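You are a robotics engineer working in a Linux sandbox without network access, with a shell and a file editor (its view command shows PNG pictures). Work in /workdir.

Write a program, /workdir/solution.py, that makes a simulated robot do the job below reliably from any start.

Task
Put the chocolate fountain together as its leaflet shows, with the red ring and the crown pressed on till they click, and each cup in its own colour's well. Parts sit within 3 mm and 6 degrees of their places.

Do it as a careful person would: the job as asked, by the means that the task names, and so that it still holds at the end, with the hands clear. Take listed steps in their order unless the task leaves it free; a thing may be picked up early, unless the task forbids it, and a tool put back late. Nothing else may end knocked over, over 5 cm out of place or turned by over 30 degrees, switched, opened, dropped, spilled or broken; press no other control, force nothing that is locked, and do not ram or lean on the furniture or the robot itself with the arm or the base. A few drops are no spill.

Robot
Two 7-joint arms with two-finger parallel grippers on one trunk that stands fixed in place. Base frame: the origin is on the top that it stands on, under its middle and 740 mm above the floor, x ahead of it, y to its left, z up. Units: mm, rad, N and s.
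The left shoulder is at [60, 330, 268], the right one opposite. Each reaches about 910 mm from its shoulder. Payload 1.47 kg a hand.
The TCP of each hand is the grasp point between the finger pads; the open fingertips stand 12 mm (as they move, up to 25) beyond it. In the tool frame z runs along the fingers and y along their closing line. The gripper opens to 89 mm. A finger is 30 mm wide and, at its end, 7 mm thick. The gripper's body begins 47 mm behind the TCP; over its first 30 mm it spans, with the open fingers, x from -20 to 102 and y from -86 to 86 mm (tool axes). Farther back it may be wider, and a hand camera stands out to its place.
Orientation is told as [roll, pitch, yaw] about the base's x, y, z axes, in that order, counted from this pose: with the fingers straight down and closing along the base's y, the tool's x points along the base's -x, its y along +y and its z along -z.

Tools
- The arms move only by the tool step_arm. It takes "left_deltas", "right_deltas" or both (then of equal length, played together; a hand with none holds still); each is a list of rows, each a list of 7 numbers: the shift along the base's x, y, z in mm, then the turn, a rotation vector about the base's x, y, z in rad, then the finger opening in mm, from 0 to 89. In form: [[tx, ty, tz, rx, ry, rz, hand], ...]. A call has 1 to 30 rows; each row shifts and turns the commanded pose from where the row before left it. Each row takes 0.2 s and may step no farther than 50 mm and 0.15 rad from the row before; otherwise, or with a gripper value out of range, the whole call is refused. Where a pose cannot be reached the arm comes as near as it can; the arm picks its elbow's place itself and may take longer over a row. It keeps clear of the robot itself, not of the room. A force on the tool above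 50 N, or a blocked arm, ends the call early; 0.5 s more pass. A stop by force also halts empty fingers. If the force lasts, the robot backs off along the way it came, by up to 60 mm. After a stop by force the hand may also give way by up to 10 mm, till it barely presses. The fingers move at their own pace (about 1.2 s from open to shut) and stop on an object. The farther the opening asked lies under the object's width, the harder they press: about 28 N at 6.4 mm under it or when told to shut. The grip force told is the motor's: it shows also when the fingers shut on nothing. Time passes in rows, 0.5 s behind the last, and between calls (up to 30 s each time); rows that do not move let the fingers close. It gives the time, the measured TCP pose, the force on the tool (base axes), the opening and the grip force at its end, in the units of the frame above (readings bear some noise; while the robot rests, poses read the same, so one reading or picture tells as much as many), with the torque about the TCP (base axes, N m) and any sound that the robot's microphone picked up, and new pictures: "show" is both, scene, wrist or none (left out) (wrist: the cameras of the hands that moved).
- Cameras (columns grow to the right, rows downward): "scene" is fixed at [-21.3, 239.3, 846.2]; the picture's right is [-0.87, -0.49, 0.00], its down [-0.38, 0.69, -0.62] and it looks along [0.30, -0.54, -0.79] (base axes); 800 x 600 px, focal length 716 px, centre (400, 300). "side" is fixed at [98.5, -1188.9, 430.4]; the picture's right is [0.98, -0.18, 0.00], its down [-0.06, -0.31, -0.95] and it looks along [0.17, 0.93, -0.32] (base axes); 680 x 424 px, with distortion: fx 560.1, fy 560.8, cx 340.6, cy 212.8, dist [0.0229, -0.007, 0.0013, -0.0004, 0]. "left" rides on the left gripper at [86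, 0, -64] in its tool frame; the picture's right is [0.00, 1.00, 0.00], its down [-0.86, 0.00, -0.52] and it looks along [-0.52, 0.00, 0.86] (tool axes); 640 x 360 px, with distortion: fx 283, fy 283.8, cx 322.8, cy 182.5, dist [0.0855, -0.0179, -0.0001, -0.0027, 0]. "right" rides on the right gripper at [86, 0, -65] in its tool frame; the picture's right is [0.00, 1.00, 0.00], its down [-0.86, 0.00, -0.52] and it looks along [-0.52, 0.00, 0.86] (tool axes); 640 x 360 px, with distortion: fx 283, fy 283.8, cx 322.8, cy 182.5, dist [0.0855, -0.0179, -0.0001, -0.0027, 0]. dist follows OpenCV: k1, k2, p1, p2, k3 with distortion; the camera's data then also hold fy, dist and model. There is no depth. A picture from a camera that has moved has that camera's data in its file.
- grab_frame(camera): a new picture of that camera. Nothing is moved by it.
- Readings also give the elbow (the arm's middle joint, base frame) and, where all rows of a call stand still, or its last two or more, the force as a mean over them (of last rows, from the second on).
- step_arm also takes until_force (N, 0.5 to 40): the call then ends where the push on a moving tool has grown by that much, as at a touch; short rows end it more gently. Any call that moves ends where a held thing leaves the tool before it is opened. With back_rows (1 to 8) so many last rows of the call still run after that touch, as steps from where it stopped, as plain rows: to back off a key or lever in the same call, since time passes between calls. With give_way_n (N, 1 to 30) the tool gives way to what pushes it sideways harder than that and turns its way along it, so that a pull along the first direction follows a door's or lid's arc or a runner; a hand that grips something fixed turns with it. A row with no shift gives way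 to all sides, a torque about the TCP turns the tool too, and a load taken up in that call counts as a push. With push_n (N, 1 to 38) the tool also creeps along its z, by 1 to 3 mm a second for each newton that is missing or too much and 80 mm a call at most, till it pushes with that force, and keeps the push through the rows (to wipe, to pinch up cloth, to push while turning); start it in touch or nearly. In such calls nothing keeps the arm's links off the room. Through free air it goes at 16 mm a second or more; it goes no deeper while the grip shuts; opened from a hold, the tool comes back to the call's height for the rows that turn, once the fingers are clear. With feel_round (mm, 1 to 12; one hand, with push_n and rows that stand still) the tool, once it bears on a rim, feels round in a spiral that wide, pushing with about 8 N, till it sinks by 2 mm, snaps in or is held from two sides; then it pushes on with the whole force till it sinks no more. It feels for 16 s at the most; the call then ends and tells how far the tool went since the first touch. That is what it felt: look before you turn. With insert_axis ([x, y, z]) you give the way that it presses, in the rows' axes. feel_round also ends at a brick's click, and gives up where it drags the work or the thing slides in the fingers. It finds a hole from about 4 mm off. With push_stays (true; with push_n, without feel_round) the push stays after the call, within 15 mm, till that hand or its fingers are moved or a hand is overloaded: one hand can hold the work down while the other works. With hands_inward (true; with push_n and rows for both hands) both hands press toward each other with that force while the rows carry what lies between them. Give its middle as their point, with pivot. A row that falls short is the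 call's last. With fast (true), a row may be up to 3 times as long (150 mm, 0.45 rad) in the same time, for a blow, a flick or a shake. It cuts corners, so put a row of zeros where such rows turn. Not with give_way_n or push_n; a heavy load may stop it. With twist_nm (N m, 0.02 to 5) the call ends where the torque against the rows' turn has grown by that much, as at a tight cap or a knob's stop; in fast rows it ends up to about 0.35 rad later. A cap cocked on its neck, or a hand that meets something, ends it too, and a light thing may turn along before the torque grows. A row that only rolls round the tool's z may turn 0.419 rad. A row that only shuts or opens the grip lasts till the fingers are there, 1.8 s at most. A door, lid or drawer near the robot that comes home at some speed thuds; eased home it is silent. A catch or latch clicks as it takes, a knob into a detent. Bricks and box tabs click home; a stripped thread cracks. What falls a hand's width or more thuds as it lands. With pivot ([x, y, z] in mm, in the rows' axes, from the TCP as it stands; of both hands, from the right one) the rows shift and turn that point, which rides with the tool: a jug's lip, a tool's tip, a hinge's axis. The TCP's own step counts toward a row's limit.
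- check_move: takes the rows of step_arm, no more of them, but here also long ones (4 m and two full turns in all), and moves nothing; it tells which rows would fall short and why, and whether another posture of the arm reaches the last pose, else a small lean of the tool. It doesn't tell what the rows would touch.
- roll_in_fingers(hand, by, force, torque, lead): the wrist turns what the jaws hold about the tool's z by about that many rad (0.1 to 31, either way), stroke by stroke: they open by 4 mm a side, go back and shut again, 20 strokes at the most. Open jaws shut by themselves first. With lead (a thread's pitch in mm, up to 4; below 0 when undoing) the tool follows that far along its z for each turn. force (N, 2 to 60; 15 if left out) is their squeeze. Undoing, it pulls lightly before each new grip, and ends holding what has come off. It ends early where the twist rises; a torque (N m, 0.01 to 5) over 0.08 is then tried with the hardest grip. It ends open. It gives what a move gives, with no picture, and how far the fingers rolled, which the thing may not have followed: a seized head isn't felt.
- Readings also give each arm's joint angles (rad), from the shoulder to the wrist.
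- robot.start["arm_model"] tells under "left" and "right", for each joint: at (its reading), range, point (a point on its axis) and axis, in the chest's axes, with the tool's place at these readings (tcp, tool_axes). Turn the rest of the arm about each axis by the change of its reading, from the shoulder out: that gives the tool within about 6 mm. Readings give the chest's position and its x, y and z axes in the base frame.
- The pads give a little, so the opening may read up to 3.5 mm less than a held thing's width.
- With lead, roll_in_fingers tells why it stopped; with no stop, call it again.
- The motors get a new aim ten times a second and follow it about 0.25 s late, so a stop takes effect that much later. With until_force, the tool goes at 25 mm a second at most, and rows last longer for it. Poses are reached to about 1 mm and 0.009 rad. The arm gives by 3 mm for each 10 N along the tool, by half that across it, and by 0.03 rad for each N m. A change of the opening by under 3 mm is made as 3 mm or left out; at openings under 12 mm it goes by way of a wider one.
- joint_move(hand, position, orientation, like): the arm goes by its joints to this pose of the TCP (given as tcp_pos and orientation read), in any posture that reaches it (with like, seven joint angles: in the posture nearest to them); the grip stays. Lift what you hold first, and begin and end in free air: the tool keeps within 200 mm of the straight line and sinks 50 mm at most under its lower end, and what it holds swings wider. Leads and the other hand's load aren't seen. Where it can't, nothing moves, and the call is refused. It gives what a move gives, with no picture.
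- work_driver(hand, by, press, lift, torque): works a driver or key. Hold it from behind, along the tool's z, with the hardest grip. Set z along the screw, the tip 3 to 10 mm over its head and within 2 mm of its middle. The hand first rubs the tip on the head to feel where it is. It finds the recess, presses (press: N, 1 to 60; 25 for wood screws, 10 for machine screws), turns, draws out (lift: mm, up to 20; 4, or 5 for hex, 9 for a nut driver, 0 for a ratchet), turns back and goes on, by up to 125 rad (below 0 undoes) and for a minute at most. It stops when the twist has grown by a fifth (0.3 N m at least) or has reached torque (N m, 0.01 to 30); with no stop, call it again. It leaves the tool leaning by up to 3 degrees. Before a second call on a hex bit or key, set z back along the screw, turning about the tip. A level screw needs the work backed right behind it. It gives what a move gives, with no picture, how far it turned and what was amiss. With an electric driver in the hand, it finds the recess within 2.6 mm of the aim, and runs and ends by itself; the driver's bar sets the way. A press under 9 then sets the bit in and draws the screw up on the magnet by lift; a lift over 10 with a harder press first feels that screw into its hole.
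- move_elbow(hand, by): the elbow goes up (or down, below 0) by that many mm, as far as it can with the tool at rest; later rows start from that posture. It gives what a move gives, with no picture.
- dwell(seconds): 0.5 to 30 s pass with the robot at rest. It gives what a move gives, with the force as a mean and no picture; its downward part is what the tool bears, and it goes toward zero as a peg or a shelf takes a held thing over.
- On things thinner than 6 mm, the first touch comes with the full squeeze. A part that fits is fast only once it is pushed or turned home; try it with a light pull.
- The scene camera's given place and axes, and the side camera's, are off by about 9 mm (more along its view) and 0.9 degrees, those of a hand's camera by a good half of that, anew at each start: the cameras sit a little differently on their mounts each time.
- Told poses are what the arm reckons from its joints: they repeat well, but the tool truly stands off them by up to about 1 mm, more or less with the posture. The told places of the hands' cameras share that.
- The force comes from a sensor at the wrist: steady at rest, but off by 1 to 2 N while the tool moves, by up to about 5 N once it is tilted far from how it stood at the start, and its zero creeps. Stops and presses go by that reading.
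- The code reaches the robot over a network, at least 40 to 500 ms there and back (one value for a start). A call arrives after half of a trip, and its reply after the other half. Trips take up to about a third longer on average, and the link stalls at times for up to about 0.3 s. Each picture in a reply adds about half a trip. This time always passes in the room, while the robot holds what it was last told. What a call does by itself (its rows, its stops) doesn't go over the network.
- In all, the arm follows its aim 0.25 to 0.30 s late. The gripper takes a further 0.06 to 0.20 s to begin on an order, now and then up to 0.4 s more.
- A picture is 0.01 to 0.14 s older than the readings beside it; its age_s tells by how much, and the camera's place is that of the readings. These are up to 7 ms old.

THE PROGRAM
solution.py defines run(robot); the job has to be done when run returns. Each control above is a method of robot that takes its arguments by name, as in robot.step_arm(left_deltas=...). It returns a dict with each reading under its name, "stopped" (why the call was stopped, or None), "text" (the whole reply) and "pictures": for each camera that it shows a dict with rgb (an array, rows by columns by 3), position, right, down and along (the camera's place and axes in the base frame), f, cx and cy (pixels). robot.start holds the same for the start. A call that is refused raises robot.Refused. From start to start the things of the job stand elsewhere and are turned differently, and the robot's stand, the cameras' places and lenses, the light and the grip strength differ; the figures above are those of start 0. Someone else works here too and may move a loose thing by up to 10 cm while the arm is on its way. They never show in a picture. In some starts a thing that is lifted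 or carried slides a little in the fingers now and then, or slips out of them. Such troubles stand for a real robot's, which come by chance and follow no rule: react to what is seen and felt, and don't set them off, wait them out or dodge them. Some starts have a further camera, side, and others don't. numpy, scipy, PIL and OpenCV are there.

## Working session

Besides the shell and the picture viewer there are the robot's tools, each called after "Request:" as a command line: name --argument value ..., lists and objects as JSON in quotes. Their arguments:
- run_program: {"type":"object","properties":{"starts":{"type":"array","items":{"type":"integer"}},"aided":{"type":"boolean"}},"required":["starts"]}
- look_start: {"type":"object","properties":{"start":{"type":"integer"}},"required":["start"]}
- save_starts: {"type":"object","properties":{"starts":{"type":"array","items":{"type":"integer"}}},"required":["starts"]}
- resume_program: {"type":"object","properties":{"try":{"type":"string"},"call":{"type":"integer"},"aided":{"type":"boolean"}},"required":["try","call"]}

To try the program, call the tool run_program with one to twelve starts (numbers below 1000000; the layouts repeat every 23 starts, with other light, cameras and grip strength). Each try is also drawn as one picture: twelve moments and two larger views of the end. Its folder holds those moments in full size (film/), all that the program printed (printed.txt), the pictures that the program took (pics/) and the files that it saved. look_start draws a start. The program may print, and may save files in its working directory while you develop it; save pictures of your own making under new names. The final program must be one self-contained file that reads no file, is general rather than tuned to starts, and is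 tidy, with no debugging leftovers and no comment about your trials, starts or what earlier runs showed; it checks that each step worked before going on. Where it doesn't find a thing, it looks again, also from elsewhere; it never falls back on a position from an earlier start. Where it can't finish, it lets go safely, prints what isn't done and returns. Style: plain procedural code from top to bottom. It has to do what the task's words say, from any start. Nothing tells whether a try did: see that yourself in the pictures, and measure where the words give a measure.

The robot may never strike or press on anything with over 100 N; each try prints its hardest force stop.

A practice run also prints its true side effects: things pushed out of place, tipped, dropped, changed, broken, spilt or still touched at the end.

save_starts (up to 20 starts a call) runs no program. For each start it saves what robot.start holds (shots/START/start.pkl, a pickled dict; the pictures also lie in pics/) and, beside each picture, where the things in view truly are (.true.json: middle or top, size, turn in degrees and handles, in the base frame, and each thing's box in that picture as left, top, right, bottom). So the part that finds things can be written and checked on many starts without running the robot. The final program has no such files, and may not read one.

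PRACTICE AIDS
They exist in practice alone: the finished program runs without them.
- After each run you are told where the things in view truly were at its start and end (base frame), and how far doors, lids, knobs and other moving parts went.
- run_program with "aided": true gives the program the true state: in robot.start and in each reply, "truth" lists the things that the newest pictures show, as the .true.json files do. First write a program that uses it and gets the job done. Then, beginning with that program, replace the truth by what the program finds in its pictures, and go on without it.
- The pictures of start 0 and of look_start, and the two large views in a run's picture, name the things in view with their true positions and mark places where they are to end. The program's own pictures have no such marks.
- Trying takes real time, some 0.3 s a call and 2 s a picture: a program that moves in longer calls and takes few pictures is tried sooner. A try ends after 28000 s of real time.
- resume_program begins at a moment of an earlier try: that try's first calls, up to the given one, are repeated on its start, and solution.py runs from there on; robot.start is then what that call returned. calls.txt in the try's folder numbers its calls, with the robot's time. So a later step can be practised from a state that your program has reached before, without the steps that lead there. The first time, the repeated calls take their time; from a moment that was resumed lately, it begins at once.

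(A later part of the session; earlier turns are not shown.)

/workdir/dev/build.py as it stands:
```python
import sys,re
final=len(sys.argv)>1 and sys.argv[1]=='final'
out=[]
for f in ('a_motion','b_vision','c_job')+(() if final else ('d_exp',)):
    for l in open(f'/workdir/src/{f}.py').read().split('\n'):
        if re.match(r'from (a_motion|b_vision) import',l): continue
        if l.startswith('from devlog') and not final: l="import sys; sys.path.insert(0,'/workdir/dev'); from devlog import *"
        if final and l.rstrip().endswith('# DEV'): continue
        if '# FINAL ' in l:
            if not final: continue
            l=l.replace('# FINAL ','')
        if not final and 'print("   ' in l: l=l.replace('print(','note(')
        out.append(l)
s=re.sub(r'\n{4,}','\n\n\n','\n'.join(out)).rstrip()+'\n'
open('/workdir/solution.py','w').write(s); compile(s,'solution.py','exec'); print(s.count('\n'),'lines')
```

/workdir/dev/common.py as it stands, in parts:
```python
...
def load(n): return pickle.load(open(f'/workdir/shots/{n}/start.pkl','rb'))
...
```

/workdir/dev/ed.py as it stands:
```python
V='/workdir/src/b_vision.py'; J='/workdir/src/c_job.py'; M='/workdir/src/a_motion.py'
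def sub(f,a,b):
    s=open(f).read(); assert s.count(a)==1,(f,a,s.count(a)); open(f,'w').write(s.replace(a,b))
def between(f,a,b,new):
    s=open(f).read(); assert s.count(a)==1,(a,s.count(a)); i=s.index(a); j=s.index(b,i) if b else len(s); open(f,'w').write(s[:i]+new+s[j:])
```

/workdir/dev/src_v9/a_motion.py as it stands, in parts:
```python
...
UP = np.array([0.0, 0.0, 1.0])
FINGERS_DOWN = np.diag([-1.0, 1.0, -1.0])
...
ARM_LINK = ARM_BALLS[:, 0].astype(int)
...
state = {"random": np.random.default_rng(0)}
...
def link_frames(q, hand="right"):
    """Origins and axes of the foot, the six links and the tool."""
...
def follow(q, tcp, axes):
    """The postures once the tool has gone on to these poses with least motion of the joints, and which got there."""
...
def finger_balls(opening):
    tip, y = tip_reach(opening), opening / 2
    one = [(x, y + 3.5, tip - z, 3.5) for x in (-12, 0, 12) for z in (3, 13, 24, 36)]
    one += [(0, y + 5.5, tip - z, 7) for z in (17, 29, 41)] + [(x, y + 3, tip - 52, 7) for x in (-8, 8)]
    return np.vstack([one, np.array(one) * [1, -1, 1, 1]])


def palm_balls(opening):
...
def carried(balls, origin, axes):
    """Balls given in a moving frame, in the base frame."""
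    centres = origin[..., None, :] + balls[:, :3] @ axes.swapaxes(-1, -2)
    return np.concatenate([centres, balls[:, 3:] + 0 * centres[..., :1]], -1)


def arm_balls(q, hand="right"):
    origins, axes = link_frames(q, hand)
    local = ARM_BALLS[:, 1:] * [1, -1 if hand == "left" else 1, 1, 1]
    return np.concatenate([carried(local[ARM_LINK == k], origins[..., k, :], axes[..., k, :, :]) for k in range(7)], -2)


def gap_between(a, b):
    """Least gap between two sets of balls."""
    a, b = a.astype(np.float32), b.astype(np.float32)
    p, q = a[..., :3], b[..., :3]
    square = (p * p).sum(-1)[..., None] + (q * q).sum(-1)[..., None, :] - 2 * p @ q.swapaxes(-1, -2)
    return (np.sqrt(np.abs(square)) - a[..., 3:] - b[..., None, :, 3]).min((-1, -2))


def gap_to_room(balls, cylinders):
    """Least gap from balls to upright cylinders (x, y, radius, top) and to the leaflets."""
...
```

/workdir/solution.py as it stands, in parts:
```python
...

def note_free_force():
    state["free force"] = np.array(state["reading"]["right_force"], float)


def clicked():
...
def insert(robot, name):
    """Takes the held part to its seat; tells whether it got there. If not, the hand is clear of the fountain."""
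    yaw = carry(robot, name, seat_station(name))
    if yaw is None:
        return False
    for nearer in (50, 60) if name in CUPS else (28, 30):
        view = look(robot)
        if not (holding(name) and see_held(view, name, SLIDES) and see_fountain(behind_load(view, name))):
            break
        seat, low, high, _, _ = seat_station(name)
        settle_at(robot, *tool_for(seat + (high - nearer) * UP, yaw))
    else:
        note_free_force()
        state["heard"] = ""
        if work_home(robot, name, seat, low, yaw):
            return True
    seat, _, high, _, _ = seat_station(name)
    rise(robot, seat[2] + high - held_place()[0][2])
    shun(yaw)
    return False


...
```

View /tmp/ends.png

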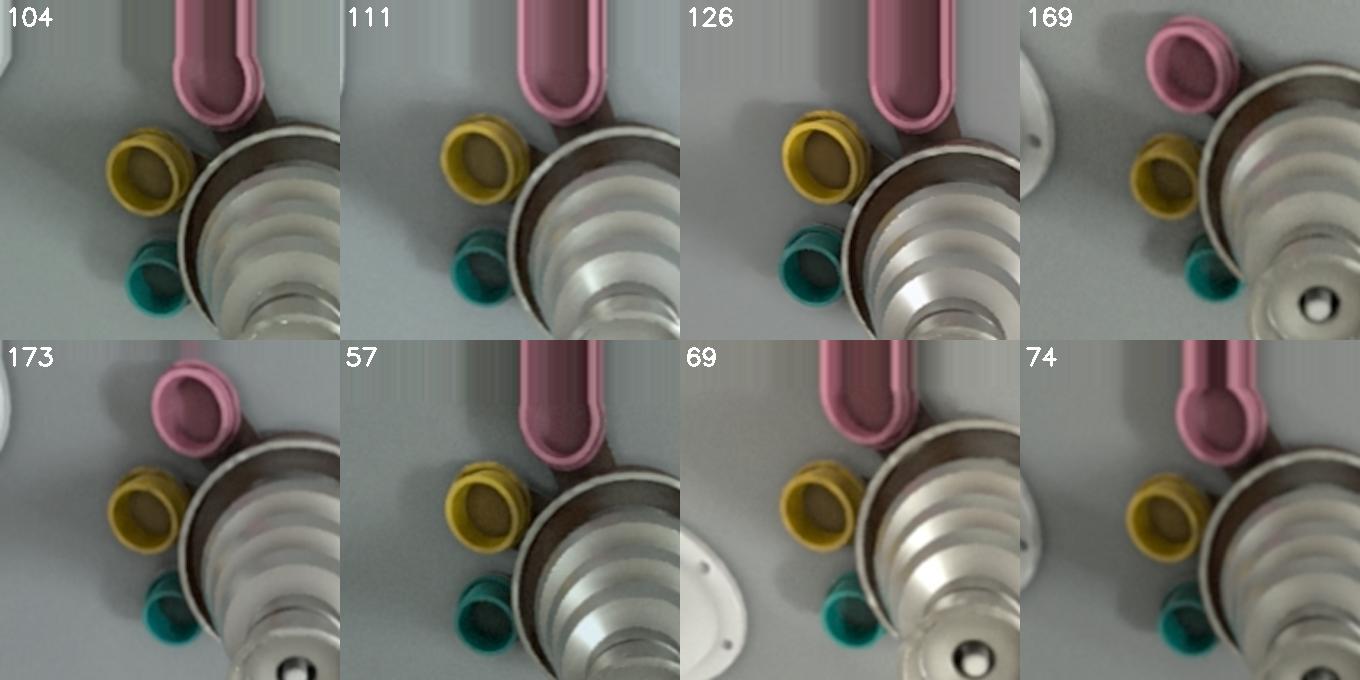

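```bash
cd /workdir/dev && cat > t_gap4.py <<'E'
from fin import *
import pickle
state['leaflets']=[]
for st,i in ((169,92),(173,76),(74,70),(104,76),(69,75),(126,75),(111,75)):
    L=pickle.load(open(f'/workdir/runs/035_start{st}/log.pkl','rb'))
    if isinstance(L,dict): L=L.get('LOG') or list(L.values())[0]
    s=L[i]['state']; T={t['name']:t for t in L[i]['truth']}
    top=np.array(s['right_tcp_pos']); A=Rotation.from_euler('xyz',s['right_orientation']).as_matrix()@FINGERS_DOWN
    q0=np.array(s['right_joint angles']); seat=top-80*UP; c=T['fountain bowl']['centre'][:2]
    print(st,L[i]['tag'],'q',q0.round(2),'z axis',A[:,2].round(2),'x axis',A[:,0].round(2),'axis',c, 'model tcp err',(link_frames(q0)[0][7]-top).round(1))
    for tag,p in (('seat',seat),('half',seat+15*A[:,2]/A[2,2]),('drawn',seat+30*A[:,2]/A[2,2]),('up30',seat+30*UP),('top',top)):
        q,_=follow(q0[None],p[None],A[None]); arm=arm_balls(q)[0]
        hand=carried(np.vstack([palm_balls(46),finger_balls(46)]),p,A)
        D=np.linalg.norm(hand[:,None,:3]-arm[None,:,:3],axis=-1)-hand[:,None,3]-arm[None,:,3]; D[:,ARM_LINK>3]=999
        h,a=np.unravel_index(D.argmin(),D.shape)
        cyl=[(*c,66,78),(*c,52,108),(*c,43,138),(*c,35,166),(*c,27,206)]
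        print('   ',tag,p.round(),'own',D.min().round(1),'ball',np.vstack([palm_balls(46),finger_balls(46)])[h].round(),'at',hand[h,:3].round(),'link',ARM_LINK[a],'| fountain palm',gap_to_room(hand[:23],cyl).round(1),'finger',gap_to_room(hand[23:],cyl).round(1))
E
python3 t_gap4.py; grep -A12 "^ 86 .*yellow" ../runs/035_start169/notes.txt | cut -c1-200; grep "^ 91" ../runs/035_start169/notes.txt | cut -c1-200 | tail -6
```

```text
169 fit_part q [ 0.28 -0.93 -1.2   2.89 -0.19  1.36 -2.08] z axis [-0.15  0.74 -0.65] x axis [-0.11  0.65  0.76] axis [289.0, -285.0] model tcp err [ 0.1  0.2 -0.2]
    seat [ 206. -332.   47.] own 27.9 ball [  0. -54. -49.  13.] at [ 160. -378.   80.] link 0 | fountain palm -1.9 finger -5.3
    half [ 209. -349.   62.] own 40.4 ball [  0. -54. -49.  13.] at [ 163. -395.   95.] link 0 | fountain palm 13.6 finger -0.6
    drawn [ 212. -366.   77.] own 50.0 ball [ 12. -26.  20.   4.] at [ 182. -348.   74.] link 0 | fountain palm 32.6 finger 7.3
    up30 [ 206. -332.   77.] own 32.5 ball [  0. -54. -49.  13.] at [ 160. -378.  110.] link 0 | fountain palm 12.0 finger -5.3
    top [ 206. -332.  127.] own 42.1 ball [  0. -54. -49.  13.] at [ 160. -378.  160.] link 0 | fountain palm 24.1 finger 12.0
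173 fit_part q [ 0.13 -1.63 -1.35  2.94 -0.67  1.58 -1.43] z axis [ 0.11  0.64 -0.76] x axis [0.13 0.75 0.65] axis [308.0, -337.0] model tcp err [-0.3  0.3  0.2]
    seat [ 212. -366.   51.] own 27.2 ball [  0. -54. -49.  13.] at [ 153. -388.   88.] link 0 | fountain palm 7.3 finger -2.5
    half [ 210. -379.   66.] own 34.7 ball [  0. -54. -49.  13.] at [ 151. -400.  103.] link 0 | fountain palm 20.4 finger 2.8
    drawn [ 208. -391.   81.] own 44.8 ball [  0. -54. -49.  13.] at [ 149. -413.  118.] link 0 | fountain palm 37.5 finger 9.9
    up30 [ 212. -366.   81.] own 33.8 ball [  0. -54. -49.  13.] at [ 153. -388.  118.] link 0 | fountain palm 21.2 finger -2.5
    top [ 212. -366.  131.] own 42.8 ball [  0. -54. -49.  13.] at [ 153. -388.  168.] link 0 | fountain palm 33.9 finger 16.6
74 fit_part q [ 2.46 -1.52 -1.14  2.81 -0.93  2.33 -2.8 ] z axis [ 0.22 -0.61 -0.76] x axis [ 0.26 -0.72  0.65] axis [298.0, -269.0] model tcp err [-0.1  0.1  0. ]
    seat [ 198. -263.   52.] own 27.3 ball [  0.  54. -49.  13.] at [ 137. -251.   89.] link 0 | fountain palm 4.8 finger -1.9
    half [ 194. -251.   67.] own 35.7 ball [  0.  54. -49.  13.] at [ 132. -239.  104.] link 0 | fountain palm 18.1 finger 2.5
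    drawn [ 189. -239.   82.] own 46.6 ball [  0.  54. -49.  13.] at [ 128. -227.  119.] link 0 | fountain palm 35.3 finger 8.8
    up30 [ 198. -263.   82.] own 34.1 ball [  0.  54. -49.  13.] at [ 137. -251.  119.] link 0 | fountain palm 18.0 finger -1.9
    top [ 198. -263.  132.] own 43.0 ball [  0.  54. -49.  13.] at [ 137. -251.  169.] link 0 | fountain palm 31.9 finger 16.8
104 fit_part q [ 0.1  -1.61 -1.34  2.96 -0.65  1.57 -1.44] z axis [ 0.12  0.63 -0.76] x axis [0.13 0.75 0.65] axis [308.0, -335.0] model tcp err [ 0.  -0.3 -0.1]
    seat [ 211. -362.   52.] own 23.6 ball [  0. -54. -49.  13.] at [ 152. -383.   88.] link 0 | fountain palm 7.2 finger -1.4
    half [ 208. -374.   66.] own 30.9 ball [  0. -54. -49.  13.] at [ 149. -396.  103.] link 0 | fountain palm 20.6 finger 3.7
    drawn [ 206. -387.   82.] own 40.9 ball [  0. -54. -49.  13.] at [ 147. -408.  118.] link 0 | fountain palm 37.7 finger 10.5
    up30 [ 211. -362.   82.] own 30.6 ball [  0. -54. -49.  13.] at [ 152. -383.  118.] link 0 | fountain palm 20.9 finger -1.4
    top [ 211. -362.  132.] own 39.4 ball [  0. -54. -49.  13.] at [ 152. -383.  168.] link 0 | fountain palm 34.2 finger 17.6
69 fit_part q [ 2.74 -1.48 -0.98  2.89 -0.92  2.12  0.1 ] z axis [ 0.37 -0.31 -0.88] x axis [-0.67  0.56 -0.48] axis [234.0, -169.0] model tcp err [0.1 0.  0.2]
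    seat [ 135. -196.   51.] own 28.0 ball [  0. -54. -49.  13.] at [  83. -223.   94.] link 0 | fountain palm 10.8 finger -0.3
    half [ 129. -191.   66.] own 35.1 ball [  0. -54. -49.  13.] at [  77. -217.  109.] link 0 | fountain palm 22.1 finger 4.5
    drawn [ 123. -186.   81.] own 44.1 ball [  0. -54. -49.  13.] at [  70. -212.  124.] link 0 | fountain palm 36.9 finger 9.8
    up30 [ 135. -196.   81.] own 36.0 ball [  0. -54. -49.  13.] at [  83. -223.  124.] link 0 | fountain palm 24.8 finger -0.3
    top [ 135. -196.  131.] own 43.3 ball [  0. -54. -49.  13.] at [  83. -223.  174.] link 1 | fountain palm 38.5 finger 16.8
126 fit_part q [-1.6   0.21 -0.21  2.65 -2.58 -1.11  0.14] z axis [ 0.58  0.48 -0.66] x axis [0.5  0.43 0.75] axis [273.0, -440.0] model tcp err [ 0.1 -0.5 -0. ]
    seat [ 166. -445.   50.] own 22.7 ball [  0. -54. -49.  13.] at [ 103. -427.   82.] link 0 | fountain palm 37.3 finger 4.0
    half [ 152. -456.   65.] own 30.2 ball [  0. -54. -49.  13.] at [  89. -438.   97.] link 0 | fountain palm 54.6 finger 19.0
    drawn [ 139. -467.   80.] own 41.5 ball [  0. -54. -49.  13.] at [  76. -449.  112.] link 0 | fountain palm 74.3 finger 34.7
    up30 [ 166. -445.   80.] own 28.1 ball [  0. -54. -49.  13.] at [ 103. -427.  112.] link 0 | fountain palm 42.9 finger 4.0
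    top [ 166. -445.  130.] own 34.6 ball [  0. -54. -49.  13.] at [ 103. -427.  162.] link 1 | fountain palm 61.6 finger 24.7
111 fit_part q [ 1.48 -0.9  -0.86  2.86  2.41 -1.1   1.76] z axis [-0. -0. -1.] x axis [-0.87  0.5   0.  ] axis [306.0, -312.0] model tcp err [ 0.4 -0.1  0.1]
    seat [ 212. -316.   47.] own 16.9 ball [ 89.   0. -73.  17.] at [ 135. -272.  120.] link 0 | fountain palm 2.9 finger 1.8
    half [ 212. -316.   62.] own 20.1 ball [ 89.   0. -73.  17.] at [ 135. -272.  135.] link 0 | fountain palm 5.9 finger 1.8
    drawn [ 212. -316.   77.] own 20.8 ball [ 89.   0. -73.  17.] at [ 135. -272.  150.] link 0 | fountain palm 10.8 finger 1.8
    up30 [ 212. -316.   77.] own 20.8 ball [ 89.   0. -73.  17.] at [ 135. -272.  150.] link 0 | fountain palm 10.9 finger 1.8
    top [ 212. -316.  127.] own 21.9 ball [ 89.   0. -73.  17.] at [ 135. -272.  200.] link 1 | fountain palm 19.9 finger 15.9
 86  808 yellow cup lean 0.85 1.34
 87  818    seen 0.99 [-0.7 0.0 0.0]
 88  826    seen 0.99 [0.1 0.3 0.0]
 89  834    held 0.97 [-0.1 1.4 0.0] -0.00 36.80
 89  844    carried True True 2.83 [(0.03, 0, 65), (0.03, 1, 96), (0.04, 1, 94), (0.08, 0, 50), (0.05, 1, 101)] None
 90  848    held 0.94 [1.4 0.5 0.0] -0.00 36.80
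 90  848    fountain 0.85 [0.6 0.2 0.0] 0.01
 91  852    held 0.89 [0.2 -0.4 0.0] -0.00 37.20
 91  852    fountain 0.88 [-0.6 -0.1 0.0] 0.00
 91  859    lowered True [2.2 0.7 7.9] 
 91  864    pressed [0.2 -0.5 -1.1]  5 [[1, 0, 1], [1, 0, 4], [1, -1, 8], [0, -1, 10]] 37.20
 91  866    lowered True [1.9 0.0 7.1] 
 91  869    pressed [0.2 -0.1 -0.7]  4 [[10, 5, -5], [6, 2, 3], [4, 1, 4], [2, 2, 11]] 37.20
 91  869    pressed [0.2 -0.1 -0.7]  4 [[10, 5, -5], [6, 2, 3], [4, 1, 4], [2, 2, 11]] 37.20
 91  871    lowered True [1.5 0.2 6.7] 
 91  876    felt [202.3 -316.6 8.2]
 91  876    lowered True [-0.1 0.5 -2.4] 
 91  879    pressed [1.2 0.0 -0.1]  3 [[12, 5, -5], [9, 3, 3], [5, 2, 9]] 36.40
 91  884    drawn [2.7 2.3 -0.8] [15.2 6.5 -9.2]
```

```bash
cd /workdir && python3 - <<'E'
import pickle,cv2,numpy as np,glob
P=sorted(glob.glob('runs/035_start169/pics/*_right.png'),key=lambda p:int(p.split('/')[-1].split('_')[0]))
T=[cv2.imread(P[i]) for i in (91,92,93)]+[cv2.resize(cv2.imread(sorted(glob.glob('runs/035_start169/film/*'))[-2]),(640,360))]
print([P[i] for i in (91,92,93)],sorted(glob.glob('runs/035_start169/film/*'))[-3:])
cv2.imwrite('/tmp/s.png',np.vstack([np.hstack(T[:2]),np.hstack(T[2:])]))
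E
```

```text
['runs/035_start169/pics/615_right.png', 'runs/035_start169/pics/618_right.png', 'runs/035_start169/pics/649_right.png'] ['runs/035_start169/film/09_826s.png', 'runs/035_start169/film/10_916s.png', 'runs/035_start169/film/11_1047s.png']
```

View /tmp/s.png

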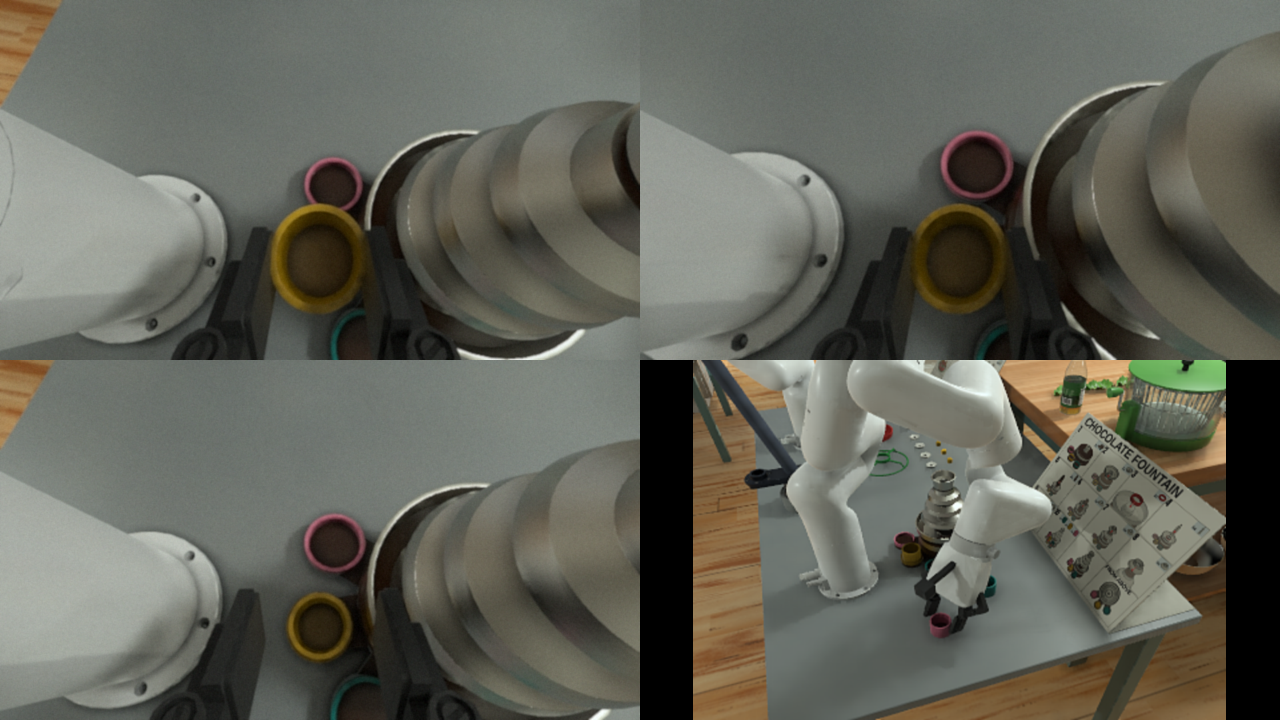

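```bash
cd /workdir/dev && cat > t_gap5.py <<'E'
from fin import *
import pickle
state['leaflets']=[]
def links(q):
    arm=arm_balls(q[None])[0]; out={}
    for a in range(7):
        for b in range(a+2,7):
            out[a,b]=float(gap_between(arm[ARM_LINK==a],arm[ARM_LINK==b]))
    return out
for st,i in ((169,92),(173,76),(74,70),(104,76),(69,75),(126,75),(111,75),(57,76)):
    L=pickle.load(open(f'/workdir/runs/035_start{st}/log.pkl','rb'))
    if isinstance(L,dict): L=L.get('LOG') or list(L.values())[0]
    s=L[i]['state']
    top=np.array(s['right_tcp_pos']); A=Rotation.from_euler('xyz',s['right_orientation']).as_matrix()@FINGERS_DOWN
    q0=np.array(s['right_joint angles']); seat=top-80*UP
    print(st,'forces at looks',[np.round(L[j]['state']['right_force']).tolist() for j in range(i-3,i+1)],'q before',np.round(L[i-1]['state']['right_joint angles'],2))
    for tag,p in (('seat',seat),('drawn',seat+30*A[:,2]/A[2,2]),('top',top)):
        q,_=follow(q0[None],p[None],A[None]); g=links(q[0])
        arm=arm_balls(q)[0]; fr=link_frames(q[0])
        print('   ',tag,q[0].round(2),{k:round(v) for k,v in g.items() if v<40 and k[1]-k[0]>1 and k not in((0,2),(4,6),(1,3))},'pole',round(float(gap_to_room(arm[ARM_LINK>=2],[C.POLE]))),'elbow',fr[0][4].round(),'wrist',fr[0][5].round())
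E
python3 t_gap5.py
```

```text
169 forces at looks [[-1.0, 1.0, -1.0], [-1.0, 1.0, -2.0], [-5.0, 0.0, -0.0], [-1.0, 1.0, -2.0]] q before [ 0.33 -0.86 -1.36  2.93 -0.28  1.23 -2.14]
    seat [ 0.57 -0.71 -1.61  2.92 -0.29  1.04 -2.23] {} pole 147 elbow [ -74. -479.  488.] wrist [ 178. -496.  245.]
    drawn [ 0.49 -0.76 -1.5   2.81 -0.27  1.21 -2.22] {} pole 145 elbow [ -92. -470.  482.] wrist [ 185. -531.  275.]
    top [ 0.28 -0.93 -1.2   2.89 -0.19  1.36 -2.08] {} pole 142 elbow [-142. -439.  458.] wrist [ 174. -503.  318.]
173 forces at looks [[0.0, -0.0, 1.0], [-0.0, 0.0, 0.0], [-0.0, 0.0, 0.0], [-0.0, -0.0, 0.0]] q before [ 0.11 -1.6  -1.54  2.96 -0.84  1.53 -1.47]
    seat [ 0.11 -1.51 -1.72  2.97 -1.01  1.44 -1.54] {} pole 140 elbow [-226. -413.  277.] wrist [ 109. -512.  238.]
    drawn [ 0.11 -1.56 -1.57  2.9  -0.87  1.53 -1.54] {} pole 140 elbow [-225. -415.  271.] wrist [ 104. -536.  267.]
    top [ 0.13 -1.63 -1.35  2.94 -0.67  1.58 -1.43] {} pole 140 elbow [-224. -418.  263.] wrist [ 108. -518.  312.]
74 forces at looks [[-0.0, 1.0, 2.0], [-3.0, 1.0, 1.0], [-3.0, 2.0, 2.0], [-3.0, 1.0, 2.0]] q before [ 2.44 -1.54 -1.28  2.86 -1.08  2.29 -2.81]
    seat [ 2.43 -1.54 -1.48  2.88 -1.27  2.24 -2.82] {} pole 84 elbow [ 316. -482.  282.] wrist [ 185. -156.  286.]
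    drawn [ 2.56 -1.48 -1.37  2.8  -1.1   2.22 -2.75] {} pole 64 elbow [ 332. -446.  304.] wrist [ 181. -129.  315.]
    top [ 2.46 -1.52 -1.14  2.81 -0.93  2.33 -2.8 ] {} pole 85 elbow [ 317. -476.  306.] wrist [ 186. -156.  366.]
104 forces at looks [[-1.0, -0.0, 2.0], [0.0, -1.0, -1.0], [-0.0, -1.0, -0.0], [-0.0, -1.0, -0.0]] q before [ 0.08 -1.57 -1.53  2.98 -0.83  1.51 -1.49]
    seat [ 0.09 -1.49 -1.72  2.99 -0.99  1.41 -1.56] {} pole 139 elbow [-227. -407.  286.] wrist [ 107. -506.  239.]
    drawn [ 0.09 -1.54 -1.56  2.92 -0.86  1.52 -1.56] {} pole 139 elbow [-227. -408.  278.] wrist [ 102. -530.  269.]
    top [ 0.1  -1.61 -1.34  2.96 -0.65  1.57 -1.44] {} pole 139 elbow [-227. -410.  267.] wrist [ 106. -513.  314.]
69 forces at looks [[0.0, -0.0, 1.0], [0.0, -0.0, -0.0], [0.0, -0.0, -0.0], [0.0, -0.0, -0.0]] q before [ 2.7  -1.47 -1.14  2.96 -1.08  2.05  0.1 ]
    seat [ 2.69 -1.46 -1.35  2.99 -1.28  1.99  0.11] {} pole 23 elbow [ 343. -410.  313.] wrist [ 101. -156.  304.]
    drawn [ 2.79 -1.43 -1.21  2.93 -1.11  2.    0.16] {} pole 8 elbow [ 347. -383.  328.] wrist [  91. -142.  333.]
    top [ 2.74 -1.48 -0.98  2.89 -0.92  2.12  0.1 ] {} pole 23 elbow [ 343. -402.  323.] wrist [ 101. -156.  384.]
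126 forces at looks [[-1.0, -0.0, -0.0], [-0.0, -0.0, -1.0], [-1.0, -0.0, -0.0], [-1.0, -0.0, -0.0]] q before [-1.66  0.36 -0.16  2.64 -2.54 -1.    0.05]
    seat [-1.67  0.52 -0.19  2.62 -2.47 -0.92 -0.09] {} pole 245 elbow [  32. -519.  496.] wrist [ -20. -589.  156.]
    drawn [-1.67  0.45 -0.24  2.54 -2.57 -1.04 -0.  ] {} pole 242 elbow [  30. -502.  509.] wrist [ -42. -617.  186.]
    top [-1.6   0.21 -0.21  2.65 -2.58 -1.11  0.14] {} pole 234 elbow [  46. -442.  544.] wrist [  -8. -604.  237.]
111 forces at looks [[-0.0, -0.0, 0.0], [-1.0, -0.0, -1.0], [-1.0, -1.0, -0.0], [-1.0, -1.0, -0.0]] q before [ 1.52 -0.81 -0.98  2.92  2.31 -0.95  1.82]
    seat [ 1.6  -0.66 -1.12  2.96  2.2  -0.75  1.89] {} pole 199 elbow [ 112. -490.  514.] wrist [ 228. -242.  294.]
    drawn [ 1.53 -0.78 -1.01  2.93  2.29 -0.9   1.83] {} pole 201 elbow [  97. -517.  496.] wrist [ 232. -243.  324.]
    top [ 1.48 -0.9  -0.86  2.86  2.41 -1.1   1.76] {} pole 201 elbow [  81. -541.  477.] wrist [ 237. -244.  374.]
57 forces at looks [[1.0, -0.0, 2.0], [0.0, -1.0, 1.0], [0.0, -1.0, 1.0], [0.0, -1.0, 1.0]] q before [-0.49 -0.8  -1.31  2.94 -0.18  1.16 -2.16]
    seat [-0.28 -0.66 -1.54  2.94 -0.17  0.99 -2.27] {} pole 123 elbow [-126. -331.  500.] wrist [  25. -526.  250.]
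    drawn [-0.38 -0.71 -1.44  2.84 -0.18  1.16 -2.25] {} pole 120 elbow [-132. -308.  494.] wrist [   2. -552.  279.]
    top [-0.59 -0.9  -1.14  2.91 -0.12  1.31 -2.08] {} pole 110 elbow [-147. -249.  466.] wrist [  14. -526.  321.]
```

```bash
cd /workdir/dev && cat > e5.py <<'E'
from ed import *
sub(J,'''    if yaw is None:
        return False
    for nearer in''','''    if yaw is None:
        return False
    note_free_force()
    for nearer in''')
sub(J,'''    else:
        note_free_force()
        state["heard"] = ""
''','''    else:
        state["heard"] = ""
''')
E
python3 e5.py && cd .. && python3 dev/build.py final && python3 dev/lint.py; cp solution.py dev/final_v10.py; rm -rf dev/src_v10; cp -r src dev/src_v10; diff dev/final_v9.py solution.py
```

```text
1644 lines
unused top ['run']
923a924,928
> def withdraw_to(robot, goal, step=15):
>     """Goes straight to a point; a stop that only tells of a changed load does not end the move."""
>     return move_to(robot, goal, step=step) or move_to(robot, goal, step=5)
> 
> 
925,927c930
<     """Goes straight up; a stop that only tells of a changed load does not end the move."""
<     goal = tool_pose()[0] + height * UP
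<     return move_to(robot, goal, step=15) or move_to(robot, goal, step=5)
---
>     return withdraw_to(robot, tool_pose()[0] + height * UP)
1035,1036c1038,1039
<     """The auger gets more room than the rest, so that the pads cannot hook under its flights."""
<     return width_of(name) + (26 if name == "auger" else 8)
---
>     """The auger gets more room, so that the pads cannot hook under its flights; a cup less, as the bowl is near."""
>     return width_of(name) + {"auger": 26, "cup": 6}.get(shape_of(name), 8)
1442a1446
>     note_free_force()
1450d1453
<         note_free_force()
1465a1469,1481
> def leave_well(robot, name):
>     """Draws the fingers off a seated cup along their length and lifts them nearly shut.
> 
>     Lifted open, they could catch under the bowl's rim and prise the ring out of its click."""
>     tcp, axes = tool_pose()
>     set_opening(robot, opening_to_let_go(name))
>     withdraw_to(robot, tcp + 30 * axes[:, 2] / axes[2, 2], step=5)
>     if tool_pose()[0][2] > tcp[2] + 25:
>         set_opening(robot, 14)
>     withdraw_to(robot, tcp + 80 * UP)
>     set_opening(robot, opening_to_let_go(name))
> 
> 
1510c1526,1529
<     let_go(robot, name)
---
>     if name in CUPS:
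>         leave_well(robot, name)
>     else:
>         let_go(robot, name)
```

```bash
cd /workdir && ls runs | tail -5 && diff solution.py dev/final_v10.py && wc -l solution.py && python3 dev/lint.py
```

```text
035_start169
035_start173
035_start57
035_start69
035_start74
1644 solution.py
unused top ['run']
```

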